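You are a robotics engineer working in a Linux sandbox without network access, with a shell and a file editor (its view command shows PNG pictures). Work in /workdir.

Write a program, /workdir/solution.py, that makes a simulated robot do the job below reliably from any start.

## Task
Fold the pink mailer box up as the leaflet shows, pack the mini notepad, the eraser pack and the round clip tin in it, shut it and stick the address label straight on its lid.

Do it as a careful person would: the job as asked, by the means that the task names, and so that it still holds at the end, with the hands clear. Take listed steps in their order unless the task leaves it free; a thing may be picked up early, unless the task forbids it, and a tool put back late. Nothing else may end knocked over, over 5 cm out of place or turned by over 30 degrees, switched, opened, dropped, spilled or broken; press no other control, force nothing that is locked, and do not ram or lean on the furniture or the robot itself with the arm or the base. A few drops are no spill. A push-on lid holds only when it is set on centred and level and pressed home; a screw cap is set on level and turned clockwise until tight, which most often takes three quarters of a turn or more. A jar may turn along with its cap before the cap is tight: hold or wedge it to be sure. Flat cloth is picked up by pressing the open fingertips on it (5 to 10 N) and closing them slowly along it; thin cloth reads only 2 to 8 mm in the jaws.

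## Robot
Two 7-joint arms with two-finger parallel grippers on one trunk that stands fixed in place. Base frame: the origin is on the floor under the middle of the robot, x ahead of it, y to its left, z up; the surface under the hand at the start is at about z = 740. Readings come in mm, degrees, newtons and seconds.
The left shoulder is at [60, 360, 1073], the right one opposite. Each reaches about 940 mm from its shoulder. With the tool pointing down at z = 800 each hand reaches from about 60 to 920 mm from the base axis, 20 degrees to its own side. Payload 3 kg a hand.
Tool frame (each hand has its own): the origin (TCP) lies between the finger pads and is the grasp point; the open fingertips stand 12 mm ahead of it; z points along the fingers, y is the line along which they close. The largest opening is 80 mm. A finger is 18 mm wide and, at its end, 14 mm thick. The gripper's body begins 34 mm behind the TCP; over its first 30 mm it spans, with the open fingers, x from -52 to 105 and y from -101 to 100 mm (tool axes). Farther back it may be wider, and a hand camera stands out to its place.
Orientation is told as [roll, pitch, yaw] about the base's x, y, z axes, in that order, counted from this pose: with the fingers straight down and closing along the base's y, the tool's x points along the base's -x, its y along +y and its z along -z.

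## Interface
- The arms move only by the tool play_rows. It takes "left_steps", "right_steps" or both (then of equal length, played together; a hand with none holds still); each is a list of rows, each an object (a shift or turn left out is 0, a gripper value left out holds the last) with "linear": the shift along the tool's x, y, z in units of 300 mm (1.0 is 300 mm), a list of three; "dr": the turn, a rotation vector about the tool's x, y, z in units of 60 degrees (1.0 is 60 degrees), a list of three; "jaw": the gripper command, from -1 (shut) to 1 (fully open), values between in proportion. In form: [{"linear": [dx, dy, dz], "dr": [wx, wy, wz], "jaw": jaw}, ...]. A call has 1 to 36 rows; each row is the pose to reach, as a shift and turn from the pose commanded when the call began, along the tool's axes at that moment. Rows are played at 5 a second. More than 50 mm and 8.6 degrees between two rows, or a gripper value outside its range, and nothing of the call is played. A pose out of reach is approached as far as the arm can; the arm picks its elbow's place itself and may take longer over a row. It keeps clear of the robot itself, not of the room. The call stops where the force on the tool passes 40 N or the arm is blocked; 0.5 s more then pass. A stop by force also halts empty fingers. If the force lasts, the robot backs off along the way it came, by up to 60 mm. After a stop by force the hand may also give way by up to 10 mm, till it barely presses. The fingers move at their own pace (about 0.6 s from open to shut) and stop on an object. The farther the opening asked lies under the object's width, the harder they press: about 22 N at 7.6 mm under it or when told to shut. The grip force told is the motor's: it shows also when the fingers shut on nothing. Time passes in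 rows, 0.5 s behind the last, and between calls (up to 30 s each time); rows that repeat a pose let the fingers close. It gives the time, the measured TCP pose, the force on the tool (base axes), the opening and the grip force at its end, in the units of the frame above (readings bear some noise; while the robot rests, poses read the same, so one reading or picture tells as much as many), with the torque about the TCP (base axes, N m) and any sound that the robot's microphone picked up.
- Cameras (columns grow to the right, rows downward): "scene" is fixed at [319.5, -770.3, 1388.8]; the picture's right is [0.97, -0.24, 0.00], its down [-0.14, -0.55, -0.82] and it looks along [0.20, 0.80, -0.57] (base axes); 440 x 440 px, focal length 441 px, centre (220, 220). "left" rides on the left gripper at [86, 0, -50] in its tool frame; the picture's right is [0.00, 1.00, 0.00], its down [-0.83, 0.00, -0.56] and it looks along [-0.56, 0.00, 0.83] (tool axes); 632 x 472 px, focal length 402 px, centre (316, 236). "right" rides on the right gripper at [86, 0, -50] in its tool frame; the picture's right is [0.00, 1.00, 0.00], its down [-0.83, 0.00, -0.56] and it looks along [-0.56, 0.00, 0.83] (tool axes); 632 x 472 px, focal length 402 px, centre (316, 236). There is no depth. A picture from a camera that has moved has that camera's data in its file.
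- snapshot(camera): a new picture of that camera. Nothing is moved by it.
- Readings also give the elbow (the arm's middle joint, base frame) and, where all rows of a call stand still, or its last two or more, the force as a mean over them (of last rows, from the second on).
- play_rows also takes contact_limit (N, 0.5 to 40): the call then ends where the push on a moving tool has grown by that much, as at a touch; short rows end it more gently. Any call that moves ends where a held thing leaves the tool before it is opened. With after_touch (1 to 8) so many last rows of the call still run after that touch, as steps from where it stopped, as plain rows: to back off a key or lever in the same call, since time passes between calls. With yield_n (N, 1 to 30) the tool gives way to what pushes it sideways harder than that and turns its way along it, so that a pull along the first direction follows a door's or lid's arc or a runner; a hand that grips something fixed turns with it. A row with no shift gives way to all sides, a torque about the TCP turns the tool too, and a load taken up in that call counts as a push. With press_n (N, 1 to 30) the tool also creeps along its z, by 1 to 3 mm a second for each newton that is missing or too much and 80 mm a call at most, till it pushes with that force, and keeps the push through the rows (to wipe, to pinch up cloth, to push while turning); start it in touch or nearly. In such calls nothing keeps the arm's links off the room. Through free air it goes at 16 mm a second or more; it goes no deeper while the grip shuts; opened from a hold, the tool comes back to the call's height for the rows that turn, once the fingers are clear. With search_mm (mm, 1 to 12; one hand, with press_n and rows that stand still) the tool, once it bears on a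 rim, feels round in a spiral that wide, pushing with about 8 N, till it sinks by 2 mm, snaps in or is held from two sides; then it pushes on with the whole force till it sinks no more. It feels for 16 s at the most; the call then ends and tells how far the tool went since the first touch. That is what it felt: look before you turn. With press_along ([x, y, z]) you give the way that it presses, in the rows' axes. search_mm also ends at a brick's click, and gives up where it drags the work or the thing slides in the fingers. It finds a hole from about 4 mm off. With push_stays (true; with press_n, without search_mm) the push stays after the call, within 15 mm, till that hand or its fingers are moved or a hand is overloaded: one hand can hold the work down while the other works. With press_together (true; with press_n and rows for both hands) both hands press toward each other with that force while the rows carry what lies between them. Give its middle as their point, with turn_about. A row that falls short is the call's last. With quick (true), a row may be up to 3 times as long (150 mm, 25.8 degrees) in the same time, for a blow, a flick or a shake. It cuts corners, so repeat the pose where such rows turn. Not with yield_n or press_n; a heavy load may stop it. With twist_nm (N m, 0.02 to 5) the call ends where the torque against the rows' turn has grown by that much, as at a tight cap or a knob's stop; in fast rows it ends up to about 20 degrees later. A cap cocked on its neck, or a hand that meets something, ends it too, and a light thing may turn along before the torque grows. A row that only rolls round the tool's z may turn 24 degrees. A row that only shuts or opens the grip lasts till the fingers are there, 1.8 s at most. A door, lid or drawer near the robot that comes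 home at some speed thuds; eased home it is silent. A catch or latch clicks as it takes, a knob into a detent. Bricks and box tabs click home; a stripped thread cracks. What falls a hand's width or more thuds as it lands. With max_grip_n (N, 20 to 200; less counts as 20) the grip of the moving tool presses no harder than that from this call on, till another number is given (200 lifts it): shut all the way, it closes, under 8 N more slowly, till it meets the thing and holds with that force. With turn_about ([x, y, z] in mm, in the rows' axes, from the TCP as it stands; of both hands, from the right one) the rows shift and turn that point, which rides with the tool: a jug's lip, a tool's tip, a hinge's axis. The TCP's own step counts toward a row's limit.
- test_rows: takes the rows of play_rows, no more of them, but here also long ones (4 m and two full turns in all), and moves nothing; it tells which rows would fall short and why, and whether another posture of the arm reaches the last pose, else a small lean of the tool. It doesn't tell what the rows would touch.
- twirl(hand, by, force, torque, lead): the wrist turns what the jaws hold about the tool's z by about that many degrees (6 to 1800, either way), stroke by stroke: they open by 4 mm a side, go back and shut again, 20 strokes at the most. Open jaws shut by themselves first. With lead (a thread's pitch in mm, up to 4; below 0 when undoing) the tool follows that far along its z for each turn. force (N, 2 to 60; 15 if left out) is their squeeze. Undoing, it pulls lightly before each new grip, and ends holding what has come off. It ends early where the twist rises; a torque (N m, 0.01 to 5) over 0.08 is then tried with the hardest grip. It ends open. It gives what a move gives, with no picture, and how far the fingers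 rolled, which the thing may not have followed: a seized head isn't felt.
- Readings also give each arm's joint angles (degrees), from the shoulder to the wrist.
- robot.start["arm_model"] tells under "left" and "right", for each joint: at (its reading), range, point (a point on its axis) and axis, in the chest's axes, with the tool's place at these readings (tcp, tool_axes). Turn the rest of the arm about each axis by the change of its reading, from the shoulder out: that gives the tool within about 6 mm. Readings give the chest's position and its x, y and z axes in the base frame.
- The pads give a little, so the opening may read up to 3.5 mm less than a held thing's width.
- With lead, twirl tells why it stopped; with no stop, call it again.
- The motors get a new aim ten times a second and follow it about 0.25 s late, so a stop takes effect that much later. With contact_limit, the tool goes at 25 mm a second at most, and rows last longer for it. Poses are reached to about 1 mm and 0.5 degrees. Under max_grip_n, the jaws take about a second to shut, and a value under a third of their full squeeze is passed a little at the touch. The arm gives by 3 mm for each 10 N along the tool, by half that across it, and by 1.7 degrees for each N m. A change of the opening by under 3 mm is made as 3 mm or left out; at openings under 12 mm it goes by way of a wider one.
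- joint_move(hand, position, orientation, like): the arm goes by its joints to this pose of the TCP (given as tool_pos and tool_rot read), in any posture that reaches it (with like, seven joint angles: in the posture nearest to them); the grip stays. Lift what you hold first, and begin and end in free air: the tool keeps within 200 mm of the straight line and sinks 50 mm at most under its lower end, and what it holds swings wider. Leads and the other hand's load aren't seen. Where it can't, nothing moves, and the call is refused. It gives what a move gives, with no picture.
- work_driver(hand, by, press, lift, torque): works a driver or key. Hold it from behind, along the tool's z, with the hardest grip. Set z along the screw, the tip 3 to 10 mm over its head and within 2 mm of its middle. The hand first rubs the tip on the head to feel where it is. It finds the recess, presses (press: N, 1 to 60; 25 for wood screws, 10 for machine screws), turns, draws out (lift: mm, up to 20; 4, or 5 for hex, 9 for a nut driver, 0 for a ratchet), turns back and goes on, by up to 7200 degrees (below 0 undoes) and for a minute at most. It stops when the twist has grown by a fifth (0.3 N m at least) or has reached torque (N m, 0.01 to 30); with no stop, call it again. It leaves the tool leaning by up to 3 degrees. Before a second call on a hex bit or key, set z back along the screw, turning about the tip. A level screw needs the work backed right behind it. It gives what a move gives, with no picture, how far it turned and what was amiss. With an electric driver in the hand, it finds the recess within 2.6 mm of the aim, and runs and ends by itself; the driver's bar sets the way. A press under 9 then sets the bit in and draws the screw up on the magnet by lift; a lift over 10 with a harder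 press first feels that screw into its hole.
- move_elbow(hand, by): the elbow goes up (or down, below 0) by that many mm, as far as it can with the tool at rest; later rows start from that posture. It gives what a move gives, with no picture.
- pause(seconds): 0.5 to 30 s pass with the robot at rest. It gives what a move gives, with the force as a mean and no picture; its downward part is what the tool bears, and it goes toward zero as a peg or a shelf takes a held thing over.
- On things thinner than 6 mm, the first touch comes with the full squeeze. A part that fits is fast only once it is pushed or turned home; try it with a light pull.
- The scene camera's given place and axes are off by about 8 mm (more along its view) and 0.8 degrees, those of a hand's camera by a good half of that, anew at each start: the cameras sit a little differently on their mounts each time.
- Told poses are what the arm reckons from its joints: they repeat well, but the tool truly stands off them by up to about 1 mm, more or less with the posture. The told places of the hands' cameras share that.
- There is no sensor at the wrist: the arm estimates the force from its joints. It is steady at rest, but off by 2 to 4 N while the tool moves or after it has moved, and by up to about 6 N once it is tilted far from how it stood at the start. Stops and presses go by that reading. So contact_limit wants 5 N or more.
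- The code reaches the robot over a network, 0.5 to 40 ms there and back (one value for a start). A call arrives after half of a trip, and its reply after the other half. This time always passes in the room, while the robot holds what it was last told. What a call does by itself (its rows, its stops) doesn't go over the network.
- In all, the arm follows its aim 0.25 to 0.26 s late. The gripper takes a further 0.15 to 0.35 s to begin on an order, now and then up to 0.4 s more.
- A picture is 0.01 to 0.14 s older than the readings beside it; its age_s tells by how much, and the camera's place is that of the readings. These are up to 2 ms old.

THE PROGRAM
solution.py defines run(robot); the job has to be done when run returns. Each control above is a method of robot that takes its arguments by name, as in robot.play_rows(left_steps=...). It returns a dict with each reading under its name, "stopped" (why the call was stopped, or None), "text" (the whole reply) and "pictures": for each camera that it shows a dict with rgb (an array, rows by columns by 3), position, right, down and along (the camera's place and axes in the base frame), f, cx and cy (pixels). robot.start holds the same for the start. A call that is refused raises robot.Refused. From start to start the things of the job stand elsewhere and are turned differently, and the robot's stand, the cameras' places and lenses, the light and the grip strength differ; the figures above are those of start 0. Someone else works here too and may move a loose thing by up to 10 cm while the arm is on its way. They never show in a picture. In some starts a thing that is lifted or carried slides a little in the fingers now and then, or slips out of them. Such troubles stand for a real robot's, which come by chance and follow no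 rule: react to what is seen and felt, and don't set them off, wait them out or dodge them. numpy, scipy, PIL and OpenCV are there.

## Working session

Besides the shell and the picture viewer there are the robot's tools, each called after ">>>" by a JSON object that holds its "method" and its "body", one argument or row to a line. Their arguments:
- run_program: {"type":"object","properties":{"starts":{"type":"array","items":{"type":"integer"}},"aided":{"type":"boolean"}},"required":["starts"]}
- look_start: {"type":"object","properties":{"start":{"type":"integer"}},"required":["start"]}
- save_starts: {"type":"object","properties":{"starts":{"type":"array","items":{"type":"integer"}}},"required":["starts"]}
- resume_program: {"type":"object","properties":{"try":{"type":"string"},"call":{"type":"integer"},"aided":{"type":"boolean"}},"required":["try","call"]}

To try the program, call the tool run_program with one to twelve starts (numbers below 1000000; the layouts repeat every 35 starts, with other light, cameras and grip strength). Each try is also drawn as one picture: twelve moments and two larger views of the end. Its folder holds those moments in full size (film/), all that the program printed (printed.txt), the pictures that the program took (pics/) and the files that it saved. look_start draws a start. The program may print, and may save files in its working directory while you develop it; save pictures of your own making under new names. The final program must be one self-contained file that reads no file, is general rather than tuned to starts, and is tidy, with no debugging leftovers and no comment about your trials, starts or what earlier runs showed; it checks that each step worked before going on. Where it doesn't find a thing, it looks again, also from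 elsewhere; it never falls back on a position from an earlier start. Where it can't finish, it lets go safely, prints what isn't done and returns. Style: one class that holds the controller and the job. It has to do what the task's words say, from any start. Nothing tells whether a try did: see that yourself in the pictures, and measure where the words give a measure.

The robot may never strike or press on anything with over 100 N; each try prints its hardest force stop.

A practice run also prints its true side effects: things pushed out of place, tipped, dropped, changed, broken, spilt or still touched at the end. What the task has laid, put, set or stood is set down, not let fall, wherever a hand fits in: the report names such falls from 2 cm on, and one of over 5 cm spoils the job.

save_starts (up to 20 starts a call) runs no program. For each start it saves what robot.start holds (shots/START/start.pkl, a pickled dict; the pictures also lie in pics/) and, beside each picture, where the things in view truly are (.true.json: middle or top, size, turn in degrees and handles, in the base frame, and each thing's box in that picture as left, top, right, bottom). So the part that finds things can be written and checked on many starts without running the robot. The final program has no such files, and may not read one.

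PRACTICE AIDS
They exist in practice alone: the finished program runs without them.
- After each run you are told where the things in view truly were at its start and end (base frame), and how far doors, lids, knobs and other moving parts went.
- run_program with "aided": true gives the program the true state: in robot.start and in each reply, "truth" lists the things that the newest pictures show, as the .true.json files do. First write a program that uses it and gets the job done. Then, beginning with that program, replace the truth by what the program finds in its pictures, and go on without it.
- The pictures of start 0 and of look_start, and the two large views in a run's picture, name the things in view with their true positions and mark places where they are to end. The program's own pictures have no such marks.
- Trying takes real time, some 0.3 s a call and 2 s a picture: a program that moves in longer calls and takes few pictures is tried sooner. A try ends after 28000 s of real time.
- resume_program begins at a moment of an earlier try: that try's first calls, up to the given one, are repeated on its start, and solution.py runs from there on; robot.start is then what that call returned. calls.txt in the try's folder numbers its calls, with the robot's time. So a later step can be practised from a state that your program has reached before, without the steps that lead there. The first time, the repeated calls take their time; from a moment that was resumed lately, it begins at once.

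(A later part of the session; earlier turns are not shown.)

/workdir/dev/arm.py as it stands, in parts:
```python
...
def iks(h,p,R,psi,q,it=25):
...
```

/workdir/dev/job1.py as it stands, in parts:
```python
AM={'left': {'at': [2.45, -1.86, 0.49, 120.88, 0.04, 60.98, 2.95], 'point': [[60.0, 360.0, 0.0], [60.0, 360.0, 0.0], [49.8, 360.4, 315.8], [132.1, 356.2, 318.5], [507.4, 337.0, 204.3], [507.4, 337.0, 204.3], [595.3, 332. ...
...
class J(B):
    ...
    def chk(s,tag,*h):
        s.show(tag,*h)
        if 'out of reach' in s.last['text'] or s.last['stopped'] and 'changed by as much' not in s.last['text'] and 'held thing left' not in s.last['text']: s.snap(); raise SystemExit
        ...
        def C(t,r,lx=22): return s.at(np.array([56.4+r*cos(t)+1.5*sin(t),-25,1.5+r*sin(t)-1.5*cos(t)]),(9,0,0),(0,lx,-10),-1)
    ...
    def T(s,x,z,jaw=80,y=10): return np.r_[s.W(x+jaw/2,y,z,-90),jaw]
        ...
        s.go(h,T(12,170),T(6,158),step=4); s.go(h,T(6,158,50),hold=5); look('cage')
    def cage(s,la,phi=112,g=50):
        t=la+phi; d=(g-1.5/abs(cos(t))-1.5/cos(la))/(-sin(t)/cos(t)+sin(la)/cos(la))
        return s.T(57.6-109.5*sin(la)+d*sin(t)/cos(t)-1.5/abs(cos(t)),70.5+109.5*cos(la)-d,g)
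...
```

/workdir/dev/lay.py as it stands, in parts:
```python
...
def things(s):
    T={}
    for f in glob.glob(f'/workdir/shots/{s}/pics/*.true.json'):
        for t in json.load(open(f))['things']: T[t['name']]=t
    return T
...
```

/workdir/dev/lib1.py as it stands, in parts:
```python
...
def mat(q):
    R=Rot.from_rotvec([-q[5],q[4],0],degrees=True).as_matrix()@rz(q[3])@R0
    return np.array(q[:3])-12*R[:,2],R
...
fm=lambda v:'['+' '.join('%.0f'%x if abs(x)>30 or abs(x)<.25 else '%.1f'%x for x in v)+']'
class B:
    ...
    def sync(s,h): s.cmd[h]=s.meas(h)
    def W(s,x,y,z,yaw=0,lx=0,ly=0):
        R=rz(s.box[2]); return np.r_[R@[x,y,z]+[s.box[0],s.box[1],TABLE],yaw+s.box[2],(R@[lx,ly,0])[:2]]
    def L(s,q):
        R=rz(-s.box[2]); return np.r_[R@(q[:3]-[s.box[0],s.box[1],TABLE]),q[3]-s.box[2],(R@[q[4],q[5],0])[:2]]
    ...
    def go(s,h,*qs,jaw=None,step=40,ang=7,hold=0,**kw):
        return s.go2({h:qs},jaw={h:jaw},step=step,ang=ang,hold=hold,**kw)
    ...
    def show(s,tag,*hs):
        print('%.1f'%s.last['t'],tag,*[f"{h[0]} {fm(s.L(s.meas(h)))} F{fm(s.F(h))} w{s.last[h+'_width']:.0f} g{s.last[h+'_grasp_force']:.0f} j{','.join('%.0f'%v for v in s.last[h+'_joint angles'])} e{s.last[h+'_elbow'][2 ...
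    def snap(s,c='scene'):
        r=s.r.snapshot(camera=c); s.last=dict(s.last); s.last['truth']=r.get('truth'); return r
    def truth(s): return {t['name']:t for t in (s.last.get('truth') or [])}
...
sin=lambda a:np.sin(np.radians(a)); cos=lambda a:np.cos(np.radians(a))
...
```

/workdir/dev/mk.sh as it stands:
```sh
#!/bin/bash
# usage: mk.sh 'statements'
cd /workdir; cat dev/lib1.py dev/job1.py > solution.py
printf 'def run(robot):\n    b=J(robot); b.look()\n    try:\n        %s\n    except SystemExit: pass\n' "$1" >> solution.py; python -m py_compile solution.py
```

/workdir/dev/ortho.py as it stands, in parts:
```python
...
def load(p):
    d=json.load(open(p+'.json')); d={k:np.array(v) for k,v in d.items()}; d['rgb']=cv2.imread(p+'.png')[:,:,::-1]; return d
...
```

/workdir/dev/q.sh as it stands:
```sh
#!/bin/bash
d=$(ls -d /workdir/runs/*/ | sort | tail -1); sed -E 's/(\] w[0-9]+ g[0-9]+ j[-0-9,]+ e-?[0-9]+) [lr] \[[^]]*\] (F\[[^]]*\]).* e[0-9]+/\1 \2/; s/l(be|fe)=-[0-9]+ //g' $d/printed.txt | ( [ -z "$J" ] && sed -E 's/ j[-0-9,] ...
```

>>> {"method": "resume_program", "body": {
  "try": "069_start0",
  "call": 398,
  "aided": true
}}

```text
start 0: the program ran to its end; ended at 705 s after 62 calls; force stops 0; side effects: order box lid is still touched; order box right side is still touched; order box right roll is still touched; picture: runs/070_start0/film.png
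truly, at the start (base frame, mm): pink mailer box middle [461.0, -8.0, 741.0], turned -100.0 degrees; mini notepad middle [459.0, 330.0, 748.0], turned -101.0 degrees; pink mailer box inside top [464.0, -9.0, 743.0], turned -100.0 degrees; eraser pack middle [623.0, 186.0, 748.0], turned -102.0 degrees; round clip tin middle [407.0, 236.0, 748.0], turned 23.0 degrees; address label middle [624.0, -355.0, 815.0], turned -104.0 degrees; pink mailer box right lid wing middle [619.0, -146.0, 741.0], turned to 0.0 degrees (shut 90.0, open 0.0); pink mailer box right back ear middle [528.0, -137.0, 741.0], turned to 0.0 degrees (shut 90.0, open 0.0); pink mailer box lid middle [638.0, -40.0, 741.0], turned to -0.0 degrees (shut 90.0, open 0.0); pink mailer box right outer wall middle [438.0, -134.0, 741.0], turned to -0.0 degrees (shut 90.0, open 0.0); pink mailer box back wall middle [550.0, -24.0, 741.0], turned to -0.0 degrees (shut 90.0, open 0.0); pink mailer box right wall top middle [431.0, -171.0, 741.0], turned to 0.0 degrees (shut 90.0, open 0.0); label feeder middle [666.0, -365.0, 777.0], turned -104.0 degrees; pink mailer box right inner wall middle [424.0, -208.0, 741.0], turned to 0.0 degrees (shut 90.0, open 0.0); pink mailer box tuck flap middle [722.0, -56.0, 741.0], turned to -0.0 degrees (shut 90.0, open 0.0); pink mailer box right front ear middle [352.0, -105.0, 741.0], turned to -0.0 degrees (shut 90.0, open 0.0)
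truly, at the end (base frame, mm): pink mailer box middle [455.0, -20.0, 741.0], turned -102.0 degrees; mini notepad middle [460.0, 15.0, 751.0], turned -102.0 degrees; round clip tin middle [425.0, -36.0, 751.0], turned 12.0 degrees; address label middle [624.0, -355.0, 815.0], turned -104.0 degrees; pink mailer box tuck flap middle [387.0, -6.0, 849.0], turned to 54.2 degrees (shut 90.0, open 0.0); pink mailer box right wall top middle [437.0, -108.0, 811.0], turned to 87.3 degrees (shut 90.0, open 0.0); pink mailer box right lid wing middle [435.0, -94.0, 815.0], turned to 103.1 degrees (shut 90.0, open 0.0); pink mailer box right outer wall middle [436.0, -112.0, 776.0], turned to 90.4 degrees (shut 90.0, open 0.0); pink mailer box right inner wall middle [438.0, -105.0, 777.0], turned to 92.0 degrees (shut 90.0, open 0.0); pink mailer box right front ear middle [407.0, -102.0, 774.0], turned to 90.6 degrees (shut 90.0, open 0.0); pink mailer box lid middle [462.0, -22.0, 837.0], turned to 60.5 degrees (shut 90.0, open 0.0); pink mailer box front wall middle [400.0, -9.0, 776.0], turned to 91.0 degrees (shut 90.0, open 0.0); pink mailer box left lid wing middle [466.0, 57.0, 814.0], turned to 99.0 degrees (shut 90.0, open 0.0); pink mailer box left wall top middle [474.0, 68.0, 811.0], turned to 78.7 degrees (shut 90.0, open 0.0); pink mailer box back wall middle [510.0, -32.0, 776.0], turned to 91.1 degrees (shut 90.0, open 0.0); pink mailer box left inner wall middle [473.0, 64.0, 778.0], turned to 100.6 degrees (shut 90.0, open 0.0)
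truly, parts that move: pink mailer box right lid wing turns from 90 (shut) to 0 (open) degrees: 0 at the start, 0 to 172 on the way, 103.1 at the end; pink mailer box right back ear turns from 90 (shut) to 0 (open) degrees: 0 at the start, 0 to 90 on the way, 89.5 at the end; pink mailer box lid turns from 90 (shut) to 0 (open) degrees: -0 at the start, -0.6 to 86.8 on the way, 60.5 at the end; pink mailer box right outer wall turns from 90 (shut) to 0 (open) degrees: -0 at the start, -0 to 90.4 on the way, 90.4 at the end; pink mailer box back wall turns from 90 (shut) to 0 (open) degrees: -0 at the start, -0 to 91.1 on the way, 91.1 at the end; pink mailer box right wall top turns from 90 (shut) to 0 (open) degrees: 0 at the start, 0 to 89.2 on the way, 87.3 at the end; pink mailer box right inner wall turns from 90 (shut) to 0 (open) degrees: 0 at the start, 0 to 92 on the way, 92 at the end; pink mailer box tuck flap turns from 90 (shut) to 0 (open) degrees: -0 at the start, -0 to 114.7 on the way, 54.2 at the end
4,124,-11,41,-51 e612 r [54 -54 95 -91 -0.3 -74] F[4.4 0.3 -0.4] w9 g3 j7,24,8,141,110,65,14 e587 bw=91 fw=90 llw=99 lwt=79 ld=6 rfe=90 riw=92 rlw=172 row=90 rwt=88 tf=115 box[451 -21.0 741],-13,0
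683.6 free r [55 -126 100 -91 -0 -74] F[1.5 2.6 -1.8] w80 g0 j2,21,3,145,100,70,14 e598 l [31 9.1 152 -90 0 -0.4] F[-1.0 1.1 0] w50 g0 j18,18,24,124,-11,41,-51 e612 bw=90 liw=100 llw=99 lwt=79 ld=8 rfe=90 riw=92 rlw=103 row=90 rwt=88 tf=114 box[455 -22.0 741],-12,0
688.4 ridge r [-5.2 -90 79 -90 -0.4 -74] F[1.5 -3.0 15.5] w59 g0 j5,23,7,150,111,69,6 e593 fw=90 llw=99 lwt=79 ld=8 rfe=91 riw=92 rlw=103 row=90 rwt=87 tf=114 box[455 -21.0 741],-12,0
691.0 la30 l [0 8.9 128 -90 -0.3 -0.5] F[-0.7 0.6 3.2] w51 g2 j19,17,24,130,-13,35,-48 e614 r [-5.2 -90 79 -90 -0.5 -74] F[1.6 -2.6 15.1] w59 g0 j5,23,7,150,111,69,6 e593 fw=90 llw=99 lwt=79 ld=35 rfe=91 riw=92 rlw=103 row=90 rwt=87 tf=106 box[455 -21.0 741],-12,0
692.7 la50 l [-13.8 9.0 107 -90 -0.3 -0.5] F[-2.8 2.4 4.1] w50 g1 j20,18,23,132,-14,32,-46 e610 r [-5.2 -90 79 -90 -0.5 -74] F[1.8 -2.7 15.1] w60 g0 j5,23,7,150,111,69,6 e593 fw=90 llw=99 lwt=79 ld=56 rfe=91 riw=92 rlw=103 row=90 rwt=87 tf=98 box[455 -21.0 741],-12,0
693.7 la56 l [-16.8 9.0 100 -90 -0 -0.5] F[-2.7 0.7 3.7] w51 g2 j21,19,23,133,-15,31,-46 e608 r [-5.2 -90 79 -90 -0.5 -74] F[1.8 -2.6 15.2] w60 g0 j5,23,7,150,111,69,6 e593 fw=90 llw=99 lwt=79 ld=63 rfe=91 riw=92 rlw=103 row=90 rwt=87 tf=93 box[455 -21.0 741],-12,0
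695.0 la68 l [-21.1 9.5 88 -90 -0 -0.4] F[-0.3 -0.8 2.2] w51 g1 j21,20,22,133,-16,29,-44 e604 r [-5.1 -90 79 -90 -0.5 -74] F[1.6 -2.4 15.5] w60 g0 j5,23,7,150,111,69,6 e593 fw=90 llw=99 lwt=79 ld=75 rfe=91 riw=92 rlw=103 row=90 rwt=87 tf=78 box[456 -21.0 741],-12,0
697.8 80 l [-49 10.0 76 -90 -0.8 -0.3] F[3.1 0 4.5] w77 g2 j23,19,22,138,-18,25,-41 e607 r [-5.1 -89 79 -90 -0.4 -74] F[2.2 -1.5 14.7] w59 g0 j5,23,7,150,111,69,6 e593 fw=90 lfe=90 llw=99 ld=85 rfe=91 riw=92 rlw=103 row=90 rwt=87 tf=55 box[455 -21.0 741],-12,0
701.1 73 l [-48 10.2 74 -90 -1.5 -0.3] F[1.0 1.6 13.5] w76 g1 j24,19,21,138,-19,24,-40 e606 r [-5.1 -89 79 -90 -0.4 -74] F[2.2 -1.8 14.6] w60 g0 j5,23,7,150,111,69,6 e593 fw=91 lfe=90 llw=99 ld=87 rfe=91 riw=92 rlw=103 row=90 rwt=87 tf=45 box[455 -21.0 741],-12,0
704.7 free l [-50 9.4 114 -90 -0 -0.4] F[-0.8 0.8 -1.0] w76 g0 j20,13,26,138,-12,30,-45 e624 r [-4.9 -89 79 -90 -0 -74] F[2.1 -1.3 14.9] w60 g0 j5,23,7,150,111,69,6 e593 fw=91 llw=99 lwt=79 ld=60 rfe=91 riw=92 rlw=103 row=90 rwt=87 tf=54 box[455 -20.0 741],-12,0
```

```bash
cd /workdir; dev/q.sh 6 18 210 | sed -E 's/[lr](fe|iw|ow|wt|be)=[0-9]+ //g'; awk '$2>645 && $2<690 && $4!="snapshot"{printf "%s:%s ",$1,$2}' runs/070_start0/calls.txt
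```

```text
634.2 free l [54 125 110 90 0 75] F[-0.6 -0.3 -2.1] w79 g0 F[-4.2 -1.2 25.8] bw=90 fw=89 llw=99 ld=2 box[445 -20.0 741],-11,0
639.1 ridge l [-5.2 88 81 90 -0 76] F[-2.8 0.8 13.4] w60 g0 fw=90 llw=99 box[445 -20.0 741],-11,0
649.5 behind r [119 -128 109 -91 -0 -74] F[3.1 1.7 -2.4] w79 g0 F[-0.8 -0.3 13.6] bw=90 fw=90 llw=99 ld=2 box[446 -20.0 741],-11,0
653.3 90 r [62 -86 102 -91 0.3 -74] F[2.2 -1.0 -1.4] w79 g0 F[-0.7 -0.4 13.4] llw=99 ld=7 rlw=90 box[445 -20.0 741],-11,0
655.0 130 r [68 -55 94 -90 0.3 -74] F[1.8 1.0 -0.4] w80 g1 F[-1.3 0.7 15.9] bw=90 llw=99 ld=4 rlw=142 box[445 -20.0 741],-11,0
657.0 150 r [55 -53 95 -90 0 -74] F[1.9 0.6 -2.3] w20 g0 F[-1.2 0.8 15.9] llw=99 rlw=156 box[445 -20.0 741],-11,0
661.6 pinch r [53 -53 94 -90 0.4 -74] F[3.5 1.8 -1.7] w8 g1 F[-1.3 0.8 15.6] llw=99 ld=2 rlw=171 box[445 -20.0 741],-11,0
673.0 behind l [112 8.7 219 -90 0 -0.6] F[-0.4 0.4 -1.6] w79 g0 F[1.7 1.1 -3.6] bw=90 fw=90 llw=99 ld=2 rlw=172 box[445 -19.0 741],-12,0
677.1 90 l [54 8.3 178 -90 0.6 -0.4] F[-0.7 -0.5 4.8] w80 g0 F[1.7 2.8 -2.7] bw=91 fw=90 llw=99 ld=16 rlw=172 tf=69 box[450 -22.0 742],-9,0
681.0 cage l [29.7 9.5 153 -90 0.3 -0.5] F[-3.4 2.9 3.8] w51 g2 F[4.4 0.3 -0.4] bw=91 fw=90 llw=99 ld=6 rlw=172 tf=115 box[451 -21.0 741],-13,0
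683.6 free r [55 -126 100 -91 -0 -74] F[1.5 2.6 -1.8] w80 g0 F[-1.0 1.1 0] bw=90 llw=99 ld=8 rlw=103 tf=114 box[455 -22.0 741],-12,0
688.4 ridge r [-5.2 -90 79 -90 -0.4 -74] F[1.5 -3.0 15.5] w59 g0 fw=90 llw=99 ld=8 rlw=103 tf=114 box[455 -21.0 741],-12,0
691.0 la30 l [0 8.9 128 -90 -0.3 -0.5] F[-0.7 0.6 3.2] w51 g2 F[1.6 -2.6 15.1] fw=90 llw=99 ld=35 rlw=103 tf=106 box[455 -21.0 741],-12,0
419:647.1 420:648.2 421:649.5 423:653.3 425:655.0 427:657.0 429:661.6 431:669.3 432:671.7 433:673.0 435:677.1 437:679.3 438:681.0 440:683.6 442:685.5 443:686.5 444:688.4 
```

```bash
cd /workdir; python - <<'E'
s=open('dev/job1.py').read()
i=s.index("    def cage(s")
s=s[:i]+'''    def cage(s,la,phi=114,l=40):
        t=la+phi; C=np.array([57.-109.5*sin(la),70.5+109.5*cos(la)]); F=C+l*np.array([-sin(t),cos(t)])+1.5*np.array([-cos(t),-sin(t)])*-1*np.array([1,1])*-1
        F=C+l*np.array([-sin(t),cos(t)])+1.5*np.array([cos(t),sin(t)])
        B=C[0]+(C[1]-F[1])*sin(la)/cos(la)+1.5/cos(la)
        return s.T(F[0],F[1],min(80,B-F[0]))
    def shut(s):
        h='left'; o='right'; T=s.T
        def look(t): s.snap(); s.chk(t,h,o)
        s.go(h,T(6,260,60),T(6,225,60)); s.sync(h); s.go(h,T(8,185,60),T(10,168,56),s.cage(8),step=6,hold=2); look('cage')
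        for L in((15,22,30),(37,44,50),(56,),(60,64)):
            s.go(h,*[s.cage(la) for la in L],step=4); look('la%d'%L[-1])
        s.go(h,T(-70,90,80),T(-84,86,80),T(-92,78,80),step=3); look('78')
        s.go(h,T(-92,72,80),step=2,hold=10); look('72')
        s.go(h,T(-92,120,80),step=10,hold=10); look('free')
'''
open('dev/job1.py','w').write(s)
E
dev/mk.sh "b.go('left',b.T(-5,170,80),b.T(-5,260,80),step=15); b.unwing(-1); b.look(); b.show('rest'); b.ridgepress(-1); b.shut()"
```

```text
(no output)
```

>>> {"method": "resume_program", "body": {
  "try": "070_start0",
  "call": 438,
  "aided": true
}}

```text
start 0: the program ran to its end; ended at 715 s after 26 calls; force stops 0; side effects: order box right roll is still touched; picture: runs/071_start0/film.png
truly, at the start (base frame, mm): pink mailer box middle [461.0, -8.0, 741.0], turned -100.0 degrees; mini notepad middle [459.0, 330.0, 748.0], turned -101.0 degrees; pink mailer box inside top [464.0, -9.0, 743.0], turned -100.0 degrees; eraser pack middle [623.0, 186.0, 748.0], turned -102.0 degrees; round clip tin middle [407.0, 236.0, 748.0], turned 23.0 degrees; address label middle [624.0, -355.0, 815.0], turned -104.0 degrees; pink mailer box right lid wing middle [619.0, -146.0, 741.0], turned to 0.0 degrees (shut 90.0, open 0.0); pink mailer box right back ear middle [528.0, -137.0, 741.0], turned to 0.0 degrees (shut 90.0, open 0.0); pink mailer box lid middle [638.0, -40.0, 741.0], turned to -0.0 degrees (shut 90.0, open 0.0); pink mailer box right outer wall middle [438.0, -134.0, 741.0], turned to -0.0 degrees (shut 90.0, open 0.0); pink mailer box back wall middle [550.0, -24.0, 741.0], turned to -0.0 degrees (shut 90.0, open 0.0); pink mailer box right wall top middle [431.0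, -171.0, 741.0], turned to 0.0 degrees (shut 90.0, open 0.0); label feeder middle [666.0, -365.0, 777.0], turned -104.0 degrees; pink mailer box right inner wall middle [424.0, -208.0, 741.0], turned to 0.0 degrees (shut 90.0, open 0.0); pink mailer box tuck flap middle [722.0, -56.0, 741.0], turned to -0.0 degrees (shut 90.0, open 0.0); pink mailer box right front ear middle [352.0, -105.0, 741.0], turned to -0.0 degrees (shut 90.0, open 0.0)
truly, at the end (base frame, mm): address label middle [624.0, -355.0, 815.0], turned -104.0 degrees; pink mailer box right wall top middle [440.0, -101.0, 811.0], turned to 88.8 degrees (shut 90.0, open 0.0); pink mailer box right lid wing middle [442.0, -88.0, 786.0], turned to 103.1 degrees (shut 90.0, open 0.0); pink mailer box right outer wall middle [440.0, -105.0, 776.0], turned to 90.3 degrees (shut 90.0, open 0.0); pink mailer box right inner wall middle [441.0, -98.0, 777.0], turned to 91.5 degrees (shut 90.0, open 0.0); pink mailer box lid middle [450.0, -12.0, 811.0], turned to 88.7 degrees (shut 90.0, open 0.0); pink mailer box tuck flap middle [396.0, -7.0, 780.0], turned to 91.0 degrees (shut 90.0, open 0.0); pink mailer box front wall middle [393.0, -6.0, 776.0], turned to 89.2 degrees (shut 90.0, open 0.0); pink mailer box left wall top middle [460.0, 77.0, 811.0], turned to 77.4 degrees (shut 90.0, open 0.0); pink mailer box back wall middle [505.0, -18.0, 776.0], turned to 91.1 degrees (shut 90.0, open 0.0); pink mailer box left inner wall middle [459.0, 73.0, 778.0], turned to 101.9 degrees (shut 90.0, open 0.0); pink mailer box left outer wall middle [460.0, 80.0, 776.0], turned to 89.7 degrees (shut 90.0, open 0.0); label feeder middle [666.0, -365.0, 777.0], turned -104.0 degrees
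truly, parts that move: pink mailer box right lid wing turns from 90 (shut) to 0 (open) degrees: 0 at the start, 0 to 172 on the way, 103.1 at the end; pink mailer box right back ear turns from 90 (shut) to 0 (open) degrees: 0 at the start, 0 to 0 on the way, 0 at the end; pink mailer box lid turns from 90 (shut) to 0 (open) degrees: -0 at the start, -0.6 to 88.7 on the way, 88.7 at the end; pink mailer box right outer wall turns from 90 (shut) to 0 (open) degrees: -0 at the start, -0 to 90.4 on the way, 90.3 at the end; pink mailer box back wall turns from 90 (shut) to 0 (open) degrees: -0 at the start, -0 to 91.1 on the way, 91.1 at the end; pink mailer box right wall top turns from 90 (shut) to 0 (open) degrees: 0 at the start, 0 to 88.8 on the way, 88.8 at the end; pink mailer box right inner wall turns from 90 (shut) to 0 (open) degrees: 0 at the start, 0 to 91.9 on the way, 91.5 at the end; pink mailer box tuck flap turns from 90 (shut) to 0 (open) degrees: -0 at the start, -0 to 114.7 on the way, 91 at the end
5] w80 g0 j16,12,26,120,-7,48,-56 e627 bw=90 fw=90 liw=100 llw=99 lwt=79 ld=3 riw=92 rlw=104 row=90 rwt=88 tf=63 box[458 -16.0 741],-10,0
685.4 rest bw=90 fw=90 liw=100 llw=99 lwt=79 ld=3 riw=92 rlw=104 row=90 rwt=88 tf=63 box[458 -16.0 741],-10,0
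690.1 ridge r [-7.1 -85 80 -90 0 -76] F[1.2 1.1 15.0] w60 g0 j5,25,7,148,109,70,7 e586 bw=90 fw=90 llw=99 lwt=79 ld=3 riw=92 rlw=103 row=90 rwt=88 tf=63 box[458 -16.0 741],-10,0
694.9 cage l [26.3 10.3 159 -90 0.3 0] F[-0.9 0.4 1.9] w39 g0 j17,17,24,124,-10,42,-52 e613 r [-7.1 -85 80 -90 0 -76] F[2.1 1.5 14.9] w60 g0 j5,25,7,148,109,70,7 e586 bw=89 fw=90 llw=99 lwt=79 ld=9 riw=92 rlw=103 row=90 rwt=88 tf=113 box[458 -16.0 741],-10,0
698.0 la30 l [-0 10.1 136 -90 -0 -0] F[-1.0 0 3.9] w45 g3 j18,16,24,129,-11,37,-50 e615 r [-7.1 -85 80 -90 0 -76] F[2.1 1.6 14.8] w60 g0 j5,25,7,148,109,70,7 e586 bw=91 fw=90 llw=99 lwt=79 ld=26 riw=92 rlw=103 row=90 rwt=88 tf=115 box[458 -16.0 741],-10,0
700.9 la50 l [-8.6 9.6 106 -90 -0.8 -0] F[-3.6 1.7 8.2] w62 g6 j20,19,22,131,-15,32,-46 e606 r [-7.1 -85 80 -90 0 -76] F[2.1 1.2 14.9] w60 g0 j5,25,7,148,109,70,7 e586 bw=91 fw=90 llw=99 lwt=78 ld=42 riw=92 rlw=103 row=90 rwt=88 tf=115 box[458 -16.0 741],-10,0
702.1 la56 l [-7.6 9.8 96 -90 -0.5 -0] F[-3.0 2.3 7.7] w70 g2 j20,21,22,130,-16,31,-46 e601 r [-7.0 -86 80 -90 0 -76] F[2.7 0.9 14.5] w59 g0 j5,25,7,148,109,70,7 e586 bw=90 fw=90 llw=99 lwt=78 ld=50 riw=92 rlw=103 row=90 rwt=89 tf=114 box[458 -16.0 741],-10,0
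703.4 la64 l [-3.5 9.6 85 -90 -1.3 -0] F[-4.9 3.8 15.4] w78 g1 j21,23,20,130,-18,29,-45 e595 r [-7.0 -86 80 -90 0 -76] F[2.6 0.6 14.4] w59 g0 j5,25,7,148,109,70,7 e586 bw=89 fw=90 llw=99 lwt=78 ld=59 riw=92 rlw=103 row=90 rwt=89 tf=115 box[458 -16.0 741],-10,0
707.8 78 l [-48 10.4 83 -90 -1.1 0] F[7.3 2.6 6.0] w79 g4 j22,18,22,137,-17,26,-42 e608 r [-8.5 -85 80 -89 0.6 -76] F[-0.6 0.7 14.5] w60 g0 j5,25,7,148,109,70,7 e586 fw=89 lfe=90 liw=102 llw=99 lwt=77 ld=77 riw=92 rlw=103 row=90 rwt=89 box[450 -12.0 741],-6,0
711.0 72 l [-52 10.2 72 -90 -0.3 -0] F[0.5 0.8 1.2] w80 g0 j22,20,22,137,-18,25,-42 e604 r [-8.4 -85 80 -89 0.7 -76] F[-0 1.6 14.9] w60 g0 j5,25,7,148,109,70,7 e586 fw=89 lfe=90 liw=102 llw=99 lwt=77 ld=89 riw=92 rlw=103 row=90 rwt=89 box[450 -12.0 741],-6,0
714.5 free l [-53 10.2 120 -90 -0 -0] F[-0.8 -0 -1.8] w80 g0 j19,13,26,138,-11,31,-46 e625 r [-8.3 -85 80 -90 0.4 -76] F[0 1.7 15.0] w60 g0 j5,25,7,148,109,70,7 e586 bw=91 fw=89 lfe=90 llw=99 lwt=77 ld=89 riw=92 rlw=103 row=90 rwt=89 box[450 -12.0 741],-6,0
```

```bash
cd /workdir; tail -1 runs/071_start0/calls.txt; python - <<'E'
import cv2
im=cv2.imread('runs/071_start0/film.png'); print(im.shape); h=im.shape[0]
cv2.imwrite('view/a.png',cv2.resize(im[int(h*.55):],None,fx=.7,fy=.7))
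E
```

```text
464 714.6 s snapshot
(1000, 1280, 3)
```

View /workdir/view/a.png

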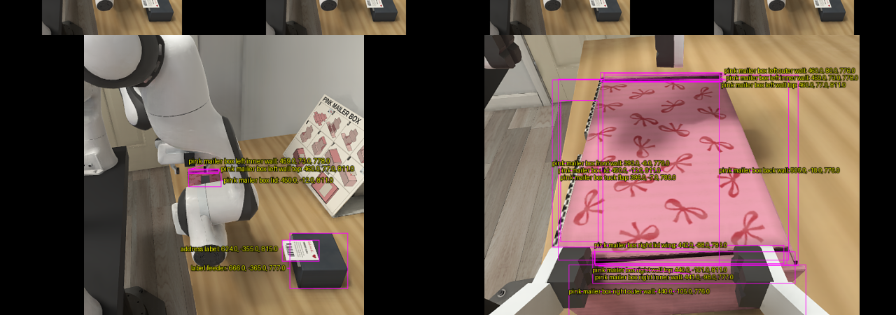

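```bash
cd /workdir; cat dev/lay.py | head -20; cat > dev/t1.py <<'E'
from post import *
import json,glob
for st in range(35):
    T={}
    for f in glob.glob(f'/workdir/shots/{st}/pics/*.true.json'):
        d=json.load(open(f)); L=d if isinstance(d,list) else [v for v in d.values() if isinstance(v,list)][0]
        T.update({t['name']:t for t in L})
    t=T.get('address label')
    if not t: print(st,'-'); continue
    a=t['yaw']+90; x,y,z=t['centre']; x-=28*cos(a); y-=28*sin(a); o=''
    for sg in(1,-1):
      best=[]
      for psi in(-70,-40,0,40,70):
        q=np.array([0,20,0,120,0,50,0.]); q0=np.array([630,-390,930,0,0,0.]); q1=np.array([x,y,z,a+sg*90,-55*cos(a),-55*sin(a)]); Q=[]
        for k in np.linspace(0,1,3): q,_=iks('right',*mat(q0),psi*k,q,8)
        for k in np.linspace(0,1,14): q,e=iks('right',*mat(q0+(q1-q0)*k),psi,q,8); Q.append(q)
        lo,hi=np.array(AM['right']['range']).T; Q=np.array(Q); m=min((Q-lo).min(),(hi-Q).min())
        best.append('%4.0f/%-3.0f'%(m,Q[:,5].min()))
      o+=' '.join(best)+' | '
    if st%3==0 or x<450: print('%2d (%.0f,%.0f) %3.0f'%(st,x,y,a),o)
E
cd dev; python t1.py
```

```text
import json,glob,numpy as np
edge={0:337,1:450,2:307,3:360,4:313,5:393,6:383,7:377,8:393,9:397,10:393,11:337,12:353,13:337,14:397,15:290,16:400,17:313,18:350,19:427,20:357,21:367,22:387,23:383,24:283,25:0,26:390,27:380,28:383,29:327,30:403,31:443,32:470,33:437,34:337}
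def things(s):
    T={}
    for f in glob.glob(f'/workdir/shots/{s}/pics/*.true.json'):
        for t in json.load(open(f))['things']: T[t['name']]=t
    return T
if __name__=='__main__':
  for s in range(35):
    T=things(s); b=T.get('pink mailer box')
    if not b: print(s,'?'); continue
    h=(b['yaw']+90+180)%360-180; c=np.array(b['centre'][:2]); R=np.array([[np.cos(np.radians(h)),np.sin(np.radians(h))],[-np.sin(np.radians(h)),np.cos(np.radians(h))]])
    o=''
    for n in ('label feeder','mini notepad','eraser pack','round clip tin'):
        if n in T: o+=' %s(%4d,%4d)'%(n.split()[-1][:3],*(R@(np.array(T[n]['centre'][:2])-c)))
    print('%2d c(%3d,%4d) h%4d edge%3d tuck(%3d,%4d)'%(s,*c,h,edge[s],*(c+R.T@[297,0])),o)
 0 (597,-348) -14    5/60    11/36    10/3    -21/14     1/27  |  -76/60  -101/36  -140/3    -21/14     1/27  | 
 2 (354,-363) -16  -23/62    -9/37    -5/1    -43/17   -24/21  |  -82/62  -111/37  -149/1    -43/17   -24/21  | 
 3 (442,-527)  35   20/11    15/-10  -42/21   -36/52   -25/77  |   20/11    15/-3    24/21    22/52    20/77  | 
 4 (379,-476)  26   14/5    -92/-3   -51/13   -37/48   -21/74  |   14/5   -146/-3     8/13     5/48     2/74  | 
 6 (569,-460) -21    2/58     5/37     0/3    -15/17    -1/34  |  -73/58  -100/37  -144/3    -15/17    -1/34  | 
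 9 (640,-354) -37   19/74    34/50    42/17    23/-10   17/6   |  -89/74  -105/50  -124/17    22/-11   17/6   | 
12 (423,-406)  16  -11/17   -43/11   -55/6    -22/41    -2/67  |  -44/17  -111/11     7/6      3/41    -2/67  | 
13 (418,-465) -20  -14/53   -12/35   -10/1    -19/20   -16/40  |  -71/53  -104/35  -150/1    -19/20   -16/40  | 
15 (569,-359)  29   10/12   -47/2    -44/13   -17/47     4/72  |  -30/12  -121/2     30/13    24/47    12/72  | 
18 (545,-282) -38   26/76    29/51    32/18    12/-21   20/5   | -101/76  -115/51  -129/18    12/-21   13/5   | 
20 (399,-355) -27   -3/70    -1/44     4/8    -53/8     -7/11  |  -93/70  -116/44  -145/8    -53/8     -7/11  | 
21 (460,-360) -13   -7/60     1/36     5/1    -27/19   -12/31  |  -78/60  -106/36  -147/1    -27/19   -12/31  | 
22 (429,-328)  -3  -13/53    -7/30   -54/-87  -24/25   -16/36  |  -75/53  -105/30   -54/-87  -24/25   -16/36  | 
23 -
24 (368,-411)  40    7/8      7/-19  -52/19   -41/52   -28/78  |    7/8      7/-19    5/19     3/52    -0/78  | 
27 (445,-372) -19   -5/64     6/39    10/4    -33/15   -12/25  |  -82/64  -108/39  -146/4    -33/15   -12/25  | 
30 (637,-221)  -9   11/62    21/38    24/4    -32/7     12/16  |  -78/62   -99/38  -131/4    -32/7     12/16  | 
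33 (562,-412)  26   16/9    -55/0    -43/13   -18/47     1/72  |  -22/9   -127/0     32/13    27/47    14/72  | 
```

```bash
cd /workdir; cat > dev/t1.py <<'E'
from post import *
from lay import things
lo,hi=np.array(AM['right']['range']).T
def marg(q1,psi):
    q=np.array([0,20,0,120,0,50,0.]); q0=np.array([630,-390,930,0,0,0.])
    for k in np.linspace(0,1,3): q,_=iks('right',*mat(q0),psi*k,q,5)
    for k in np.linspace(0,1,8): q,e=iks('right',*mat(q0+(q1-q0)*k),psi,q,6)
    m=np.minimum(q-lo,hi-q); m[5]=min(m[5],q[5]); return m.min(),m.argmin()+1
for st in (0,2,4,12,13,20,22,24,3,9,15,27):
    t=things(st).get('address label'); a=t['yaw']+90; x,y,z=t['centre']; x-=28*cos(a); y-=28*sin(a); o=''
    for lean,be in((55,0),(45,0),(35,0),(55,-45),(55,45),(55,-90),(55,90)):
        b=a+be; r=max((marg(np.array([x,y,z,b+sg*90,-lean*cos(b),-lean*sin(b)]),psi)+(sg,psi) for sg in(1,-1) for psi in(-60,-25,25,60)))
        o+='%3.0f j%d %+d %3d|'%r
    print('%2d (%.0f,%.0f) %3.0f'%(st,x,y,a),o)
E
cd dev; time python t1.py
```

```text
 0 (597,-348) -14  12 j5 +1 -25| 24 j5 +1 -25| 35 j2 +1 -60| 43 j4 +1 -25| 29 j5 -1  25| 54 j2 +1  25| 51 j4 -1  25|
 2 (354,-363) -16  -8 j4 +1 -25| -4 j4 +1 -25|  2 j4 -1  60|  6 j4 +1 -25| -6 j4 -1  25| 25 j4 +1 -25| 13 j4 -1  25|
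 4 (379,-476)  26   6 j4 -1  25|  8 j6 -1 -60| 12 j4 +1 -60|-17 j5 -1  25| 27 j4 -1  60| 10 j4 +1  25| 44 j4 -1  25|
12 (423,-406)  16   4 j4 -1  25|  8 j4 -1  25| 14 j4 +1 -60|  4 j4 +1 -25| 20 j4 -1  25| 19 j4 +1 -25| 40 j4 -1  25|
13 (418,-465) -20 -11 j5 +1 -25|  5 j5 +1 -60| 15 j4 +1 -25| 16 j4 +1  25| 10 j4 -1  25| 34 j4 +1 -60| 30 j4 -1  60|
20 (399,-355) -27   1 j4 +1 -25|  7 j5 -1  60| 11 j4 -1  60| 18 j4 +1 -25| -0 j4 -1  25| 34 j4 +1  60| 13 j4 -1  25|
22 (429,-328)  -3  -5 j5 +1 -25|  6 j4 +1 -60| 14 j4 +1 -25| 16 j4 +1  25| 14 j4 -1 -25| 34 j4 +1 -25| 27 j4 -1  60|
24 (368,-411)  40   7 j4 -1 -25|  9 j4 +1 -60|  7 j4 +1 -60|-14 j5 -1  25| 25 j4 -1  60|  5 j4 +1  25| 40 j4 -1  25|
 3 (442,-527)  35  23 j4 -1 -25| 23 j4 -1  25| 23 j4 -1  25|  5 j5 -1  25| 45 j4 -1  25| 19 j7 +1  25| 57 j2 -1 -25|
 9 (640,-354) -37  40 j5 +1 -25| 45 j4 +1 -25| 41 j6 +1 -25| 55 j2 +1 -25|  6 j5 +1  60| 42 j2 +1  25| 47 j4 -1  25|
15 (569,-359)  29  28 j5 -1  25| 32 j4 -1  25| 34 j4 -1  25| 12 j5 +1 -25| 45 j4 -1  25| 39 j4 +1 -25| 53 j2 -1 -25|
27 (445,-372) -19   7 j4 +1 -25| 11 j4 +1 -25| 15 j4 -1  60| 20 j4 +1 -25|  8 j4 -1  25| 37 j7 +1 -25| 25 j4 -1  25|
real	1m3.552s
user	1m3.183s
sys	0m0.257s
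```

```bash
cd /workdir; cat >> dev/job1.py <<'E'
    def lab(s,tag,*h):
        s.snap('right'); T=s.truth()
        if 'address label' not in T: s.snap('left'); T=s.truth()
        s.snap(); T.update(s.truth()); t=T.get('address label',{}); s.show(tag,*h); print('     label',t and fm(s.L(np.r_[t['centre'],t['yaw']+90,0,0])[:4]),t.get('tilt'),t.get('size'),t.get('foot_top_z'))
    def LP(s,x,y,z,be,lean=55,sg=1): return s.W(x,y,z,be+sg*90,-lean*cos(be),-lean*sin(be))
    def peel(s,be=0,sg=1):
        h='right'; s.snap(); t=s.truth()['address label']; box=s.box; s.box=np.array([*t['centre'][:2],t['yaw']+90.])
        y0=-20*sin(be) if be else 0
        P=lambda d,z: s.LP(-28+d*cos(be),y0+d*sin(be),75+z,be,55,sg)
        s.go(h,P(-40,90),P(-30,3),jaw=24); s.lab('front',h); s.go(h,P(-20,0),P(0,0),step=6,hold=1); s.lab('in',h)
        s.go(h,P(0,0),jaw=0,hold=6); s.lab('pinch',h)
        Q=lambda x,z: s.LP(-28+x,y0,75+z,be,55,sg)
        s.go(h,Q(8,20),step=4); s.lab('20',h); s.go(h,Q(20,48),step=4); s.lab('48',h); s.go(h,Q(25,90),step=8); s.lab('90',h); s.box=box
E
dev/mk.sh "b.go('left',b.T(-92,200,80)); b.go('right',b.S(-1,-36,92,100,60),b.S(-1,-36,200,150,60)); b.sync('right'); b.rest('left'); b.rest('right',-25); b.go('left',b.W(-60,130,200,-90,0,30)); b.peel()"
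```

```text
(no output)
```

>>> {"method": "resume_program", "body": {
  "try": "071_start0",
  "call": 464,
  "aided": true
}}

```text
start 0: the program ran to its end; ended at 756 s after 30 calls; force stops 0; side effects: order label is still touched; picture: runs/072_start0/film.png
truly, at the start (base frame, mm): pink mailer box middle [461.0, -8.0, 741.0], turned -100.0 degrees; mini notepad middle [459.0, 330.0, 748.0], turned -101.0 degrees; pink mailer box inside top [464.0, -9.0, 743.0], turned -100.0 degrees; eraser pack middle [623.0, 186.0, 748.0], turned -102.0 degrees; round clip tin middle [407.0, 236.0, 748.0], turned 23.0 degrees; address label middle [624.0, -355.0, 815.0], turned -104.0 degrees; pink mailer box right lid wing middle [619.0, -146.0, 741.0], turned to 0.0 degrees (shut 90.0, open 0.0); pink mailer box right back ear middle [528.0, -137.0, 741.0], turned to 0.0 degrees (shut 90.0, open 0.0); pink mailer box lid middle [638.0, -40.0, 741.0], turned to -0.0 degrees (shut 90.0, open 0.0); pink mailer box right outer wall middle [438.0, -134.0, 741.0], turned to -0.0 degrees (shut 90.0, open 0.0); pink mailer box back wall middle [550.0, -24.0, 741.0], turned to -0.0 degrees (shut 90.0, open 0.0); pink mailer box right wall top middle [431.0, -171.0, 741.0], turned to 0.0 degrees (shut 90.0, open 0.0); label feeder middle [666.0, -365.0, 777.0], turned -104.0 degrees; pink mailer box right inner wall middle [424.0, -208.0, 741.0], turned to 0.0 degrees (shut 90.0, open 0.0); pink mailer box tuck flap middle [722.0, -56.0, 741.0], turned to -0.0 degrees (shut 90.0, open 0.0); pink mailer box right front ear middle [352.0, -105.0, 741.0], turned to -0.0 degrees (shut 90.0, open 0.0)
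truly, at the end (base frame, mm): pink mailer box middle [450.0, -13.0, 741.0], turned -96.0 degrees; mini notepad middle [451.0, 23.0, 751.0], turned -96.0 degrees; address label middle [643.0, -359.0, 886.0], turned -104.0 degrees; label feeder middle [666.0, -365.0, 777.0], turned -104.0 degrees; pink mailer box left wall top middle [459.0, 77.0, 811.0], turned to 77.4 degrees (shut 90.0, open 0.0); pink mailer box left lid wing middle [458.0, 65.0, 785.0], turned to 98.8 degrees (shut 90.0, open 0.0); pink mailer box left inner wall middle [459.0, 73.0, 778.0], turned to 101.9 degrees (shut 90.0, open 0.0); pink mailer box lid middle [450.0, -13.0, 811.0], turned to 88.7 degrees (shut 90.0, open 0.0); pink mailer box tuck flap middle [396.0, -7.0, 780.0], turned to 91.0 degrees (shut 90.0, open 0.0); pink mailer box front wall middle [393.0, -7.0, 776.0], turned to 89.3 degrees (shut 90.0, open 0.0); pink mailer box back wall middle [505.0, -19.0, 776.0], turned to 91.1 degrees (shut 90.0, open 0.0); pink mailer box right outer wall middle [440.0, -106.0, 776.0], turned to 89.6 degrees (shut 90.0, open 0.0)
truly, parts that move: pink mailer box right lid wing turns from 90 (shut) to 0 (open) degrees: 0 at the start, 0 to 172 on the way, 103.1 at the end; pink mailer box right back ear turns from 90 (shut) to 0 (open) degrees: 0 at the start, 0 to 0 on the way, 0 at the end; pink mailer box lid turns from 90 (shut) to 0 (open) degrees: -0 at the start, -0 to 88.7 on the way, 88.7 at the end; pink mailer box right outer wall turns from 90 (shut) to 0 (open) degrees: -0 at the start, -0 to 90.3 on the way, 89.6 at the end; pink mailer box back wall turns from 90 (shut) to 0 (open) degrees: -0 at the start, -0 to 91.1 on the way, 91.1 at the end; pink mailer box right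 wall top turns from 90 (shut) to 0 (open) degrees: 0 at the start, 0 to 87.8 on the way, 87.8 at the end; pink mailer box right inner wall turns from 90 (shut) to 0 (open) degrees: 0 at the start, 0 to 0 on the way, 0 at the end; pink mailer box tuck flap turns from 90 (shut) to 0 (open) degrees: -0 at the start, -0 to 114.7 on the way, 91 at the end
736.2 swing right -0>-23 [-63 28.0 63 120 -32 51 18.4] [-60 25.9 60 120 -29.6 50 16.9]
745.3 front r [-59 0.4 78 90 -55 -0] F[1.4 2.8 0.5] w24 g0 j-48,27,49,146,-152,47,59 e591 bw=91 fw=89 liw=102 llw=99 lwt=77 ld=89 tf=91 box[450 -13.0 741],-6,0
     label [0 0 75 0] 0 [64.0, 80.0, 0.0] [815.0, 816.0]
747.3 in r [-27.9 0 75 90 -55 -0] F[0.6 3.0 0] w24 g0 j-47,30,47,140,-152,45,56 e576 bw=91 fw=89 liw=102 llw=99 lwt=77 ld=89 tf=91 box[450 -13.0 741],-6,0
     label [0 0 75 0] 0 [64.0, 80.0, 0.0] [815.0, 816.0]
749.7 pinch r [-29.4 -0 79 90 -56 0] F[-4.2 2.1 10.4] w3 g22 j-48,30,47,141,-152,45,56 e580 bw=91 fw=89 liw=102 llw=99 lwt=77 ld=89 tf=91 box[450 -13.0 741],-6,0
     label [1.0 0 80 0] 0 [64.0, 80.0, 0.0] [815.0, 824.0]
751.5 20 r [-19.7 0 95 90 -55 -0] F[0.6 2.5 -0.4] w0 g22 j-48,28,48,139,-150,42,55 e587 bw=91 fw=89 liw=102 llw=99 lwt=77 ld=89 tf=91 box[450 -13.0 741],-6,0
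     label [9.2 0 88 0] 17 [64.0, 80.0, 0.0] [815.0, 841.0]
753.8 48 r [-7.5 -0.3 122 90 -55 -0] F[0.7 1.6 -0.8] w0 g22 j-49,24,49,138,-147,37,54 e601 bw=91 fw=89 liw=102 llw=99 lwt=77 ld=89 tf=91 box[450 -13.0 741],-6,0
     label [14.6 -0.5 104 0] 40 [64.0, 80.0, 0.0] [819.0, 869.0]
755.6 90 r [-2.7 0 165 90 -55 -0] F[1.1 2.6 -0] w0 g22 j-51,16,51,137,-142,30,53 e622 bw=91 fw=89 liw=102 llw=99 lwt=77 ld=89 row=90 tf=91 box[450 -13.0 741],-6,0
     label [19.4 0.7 146 0] 39 [64.0, 80.0, 0.0] [861.0, 911.0]
```

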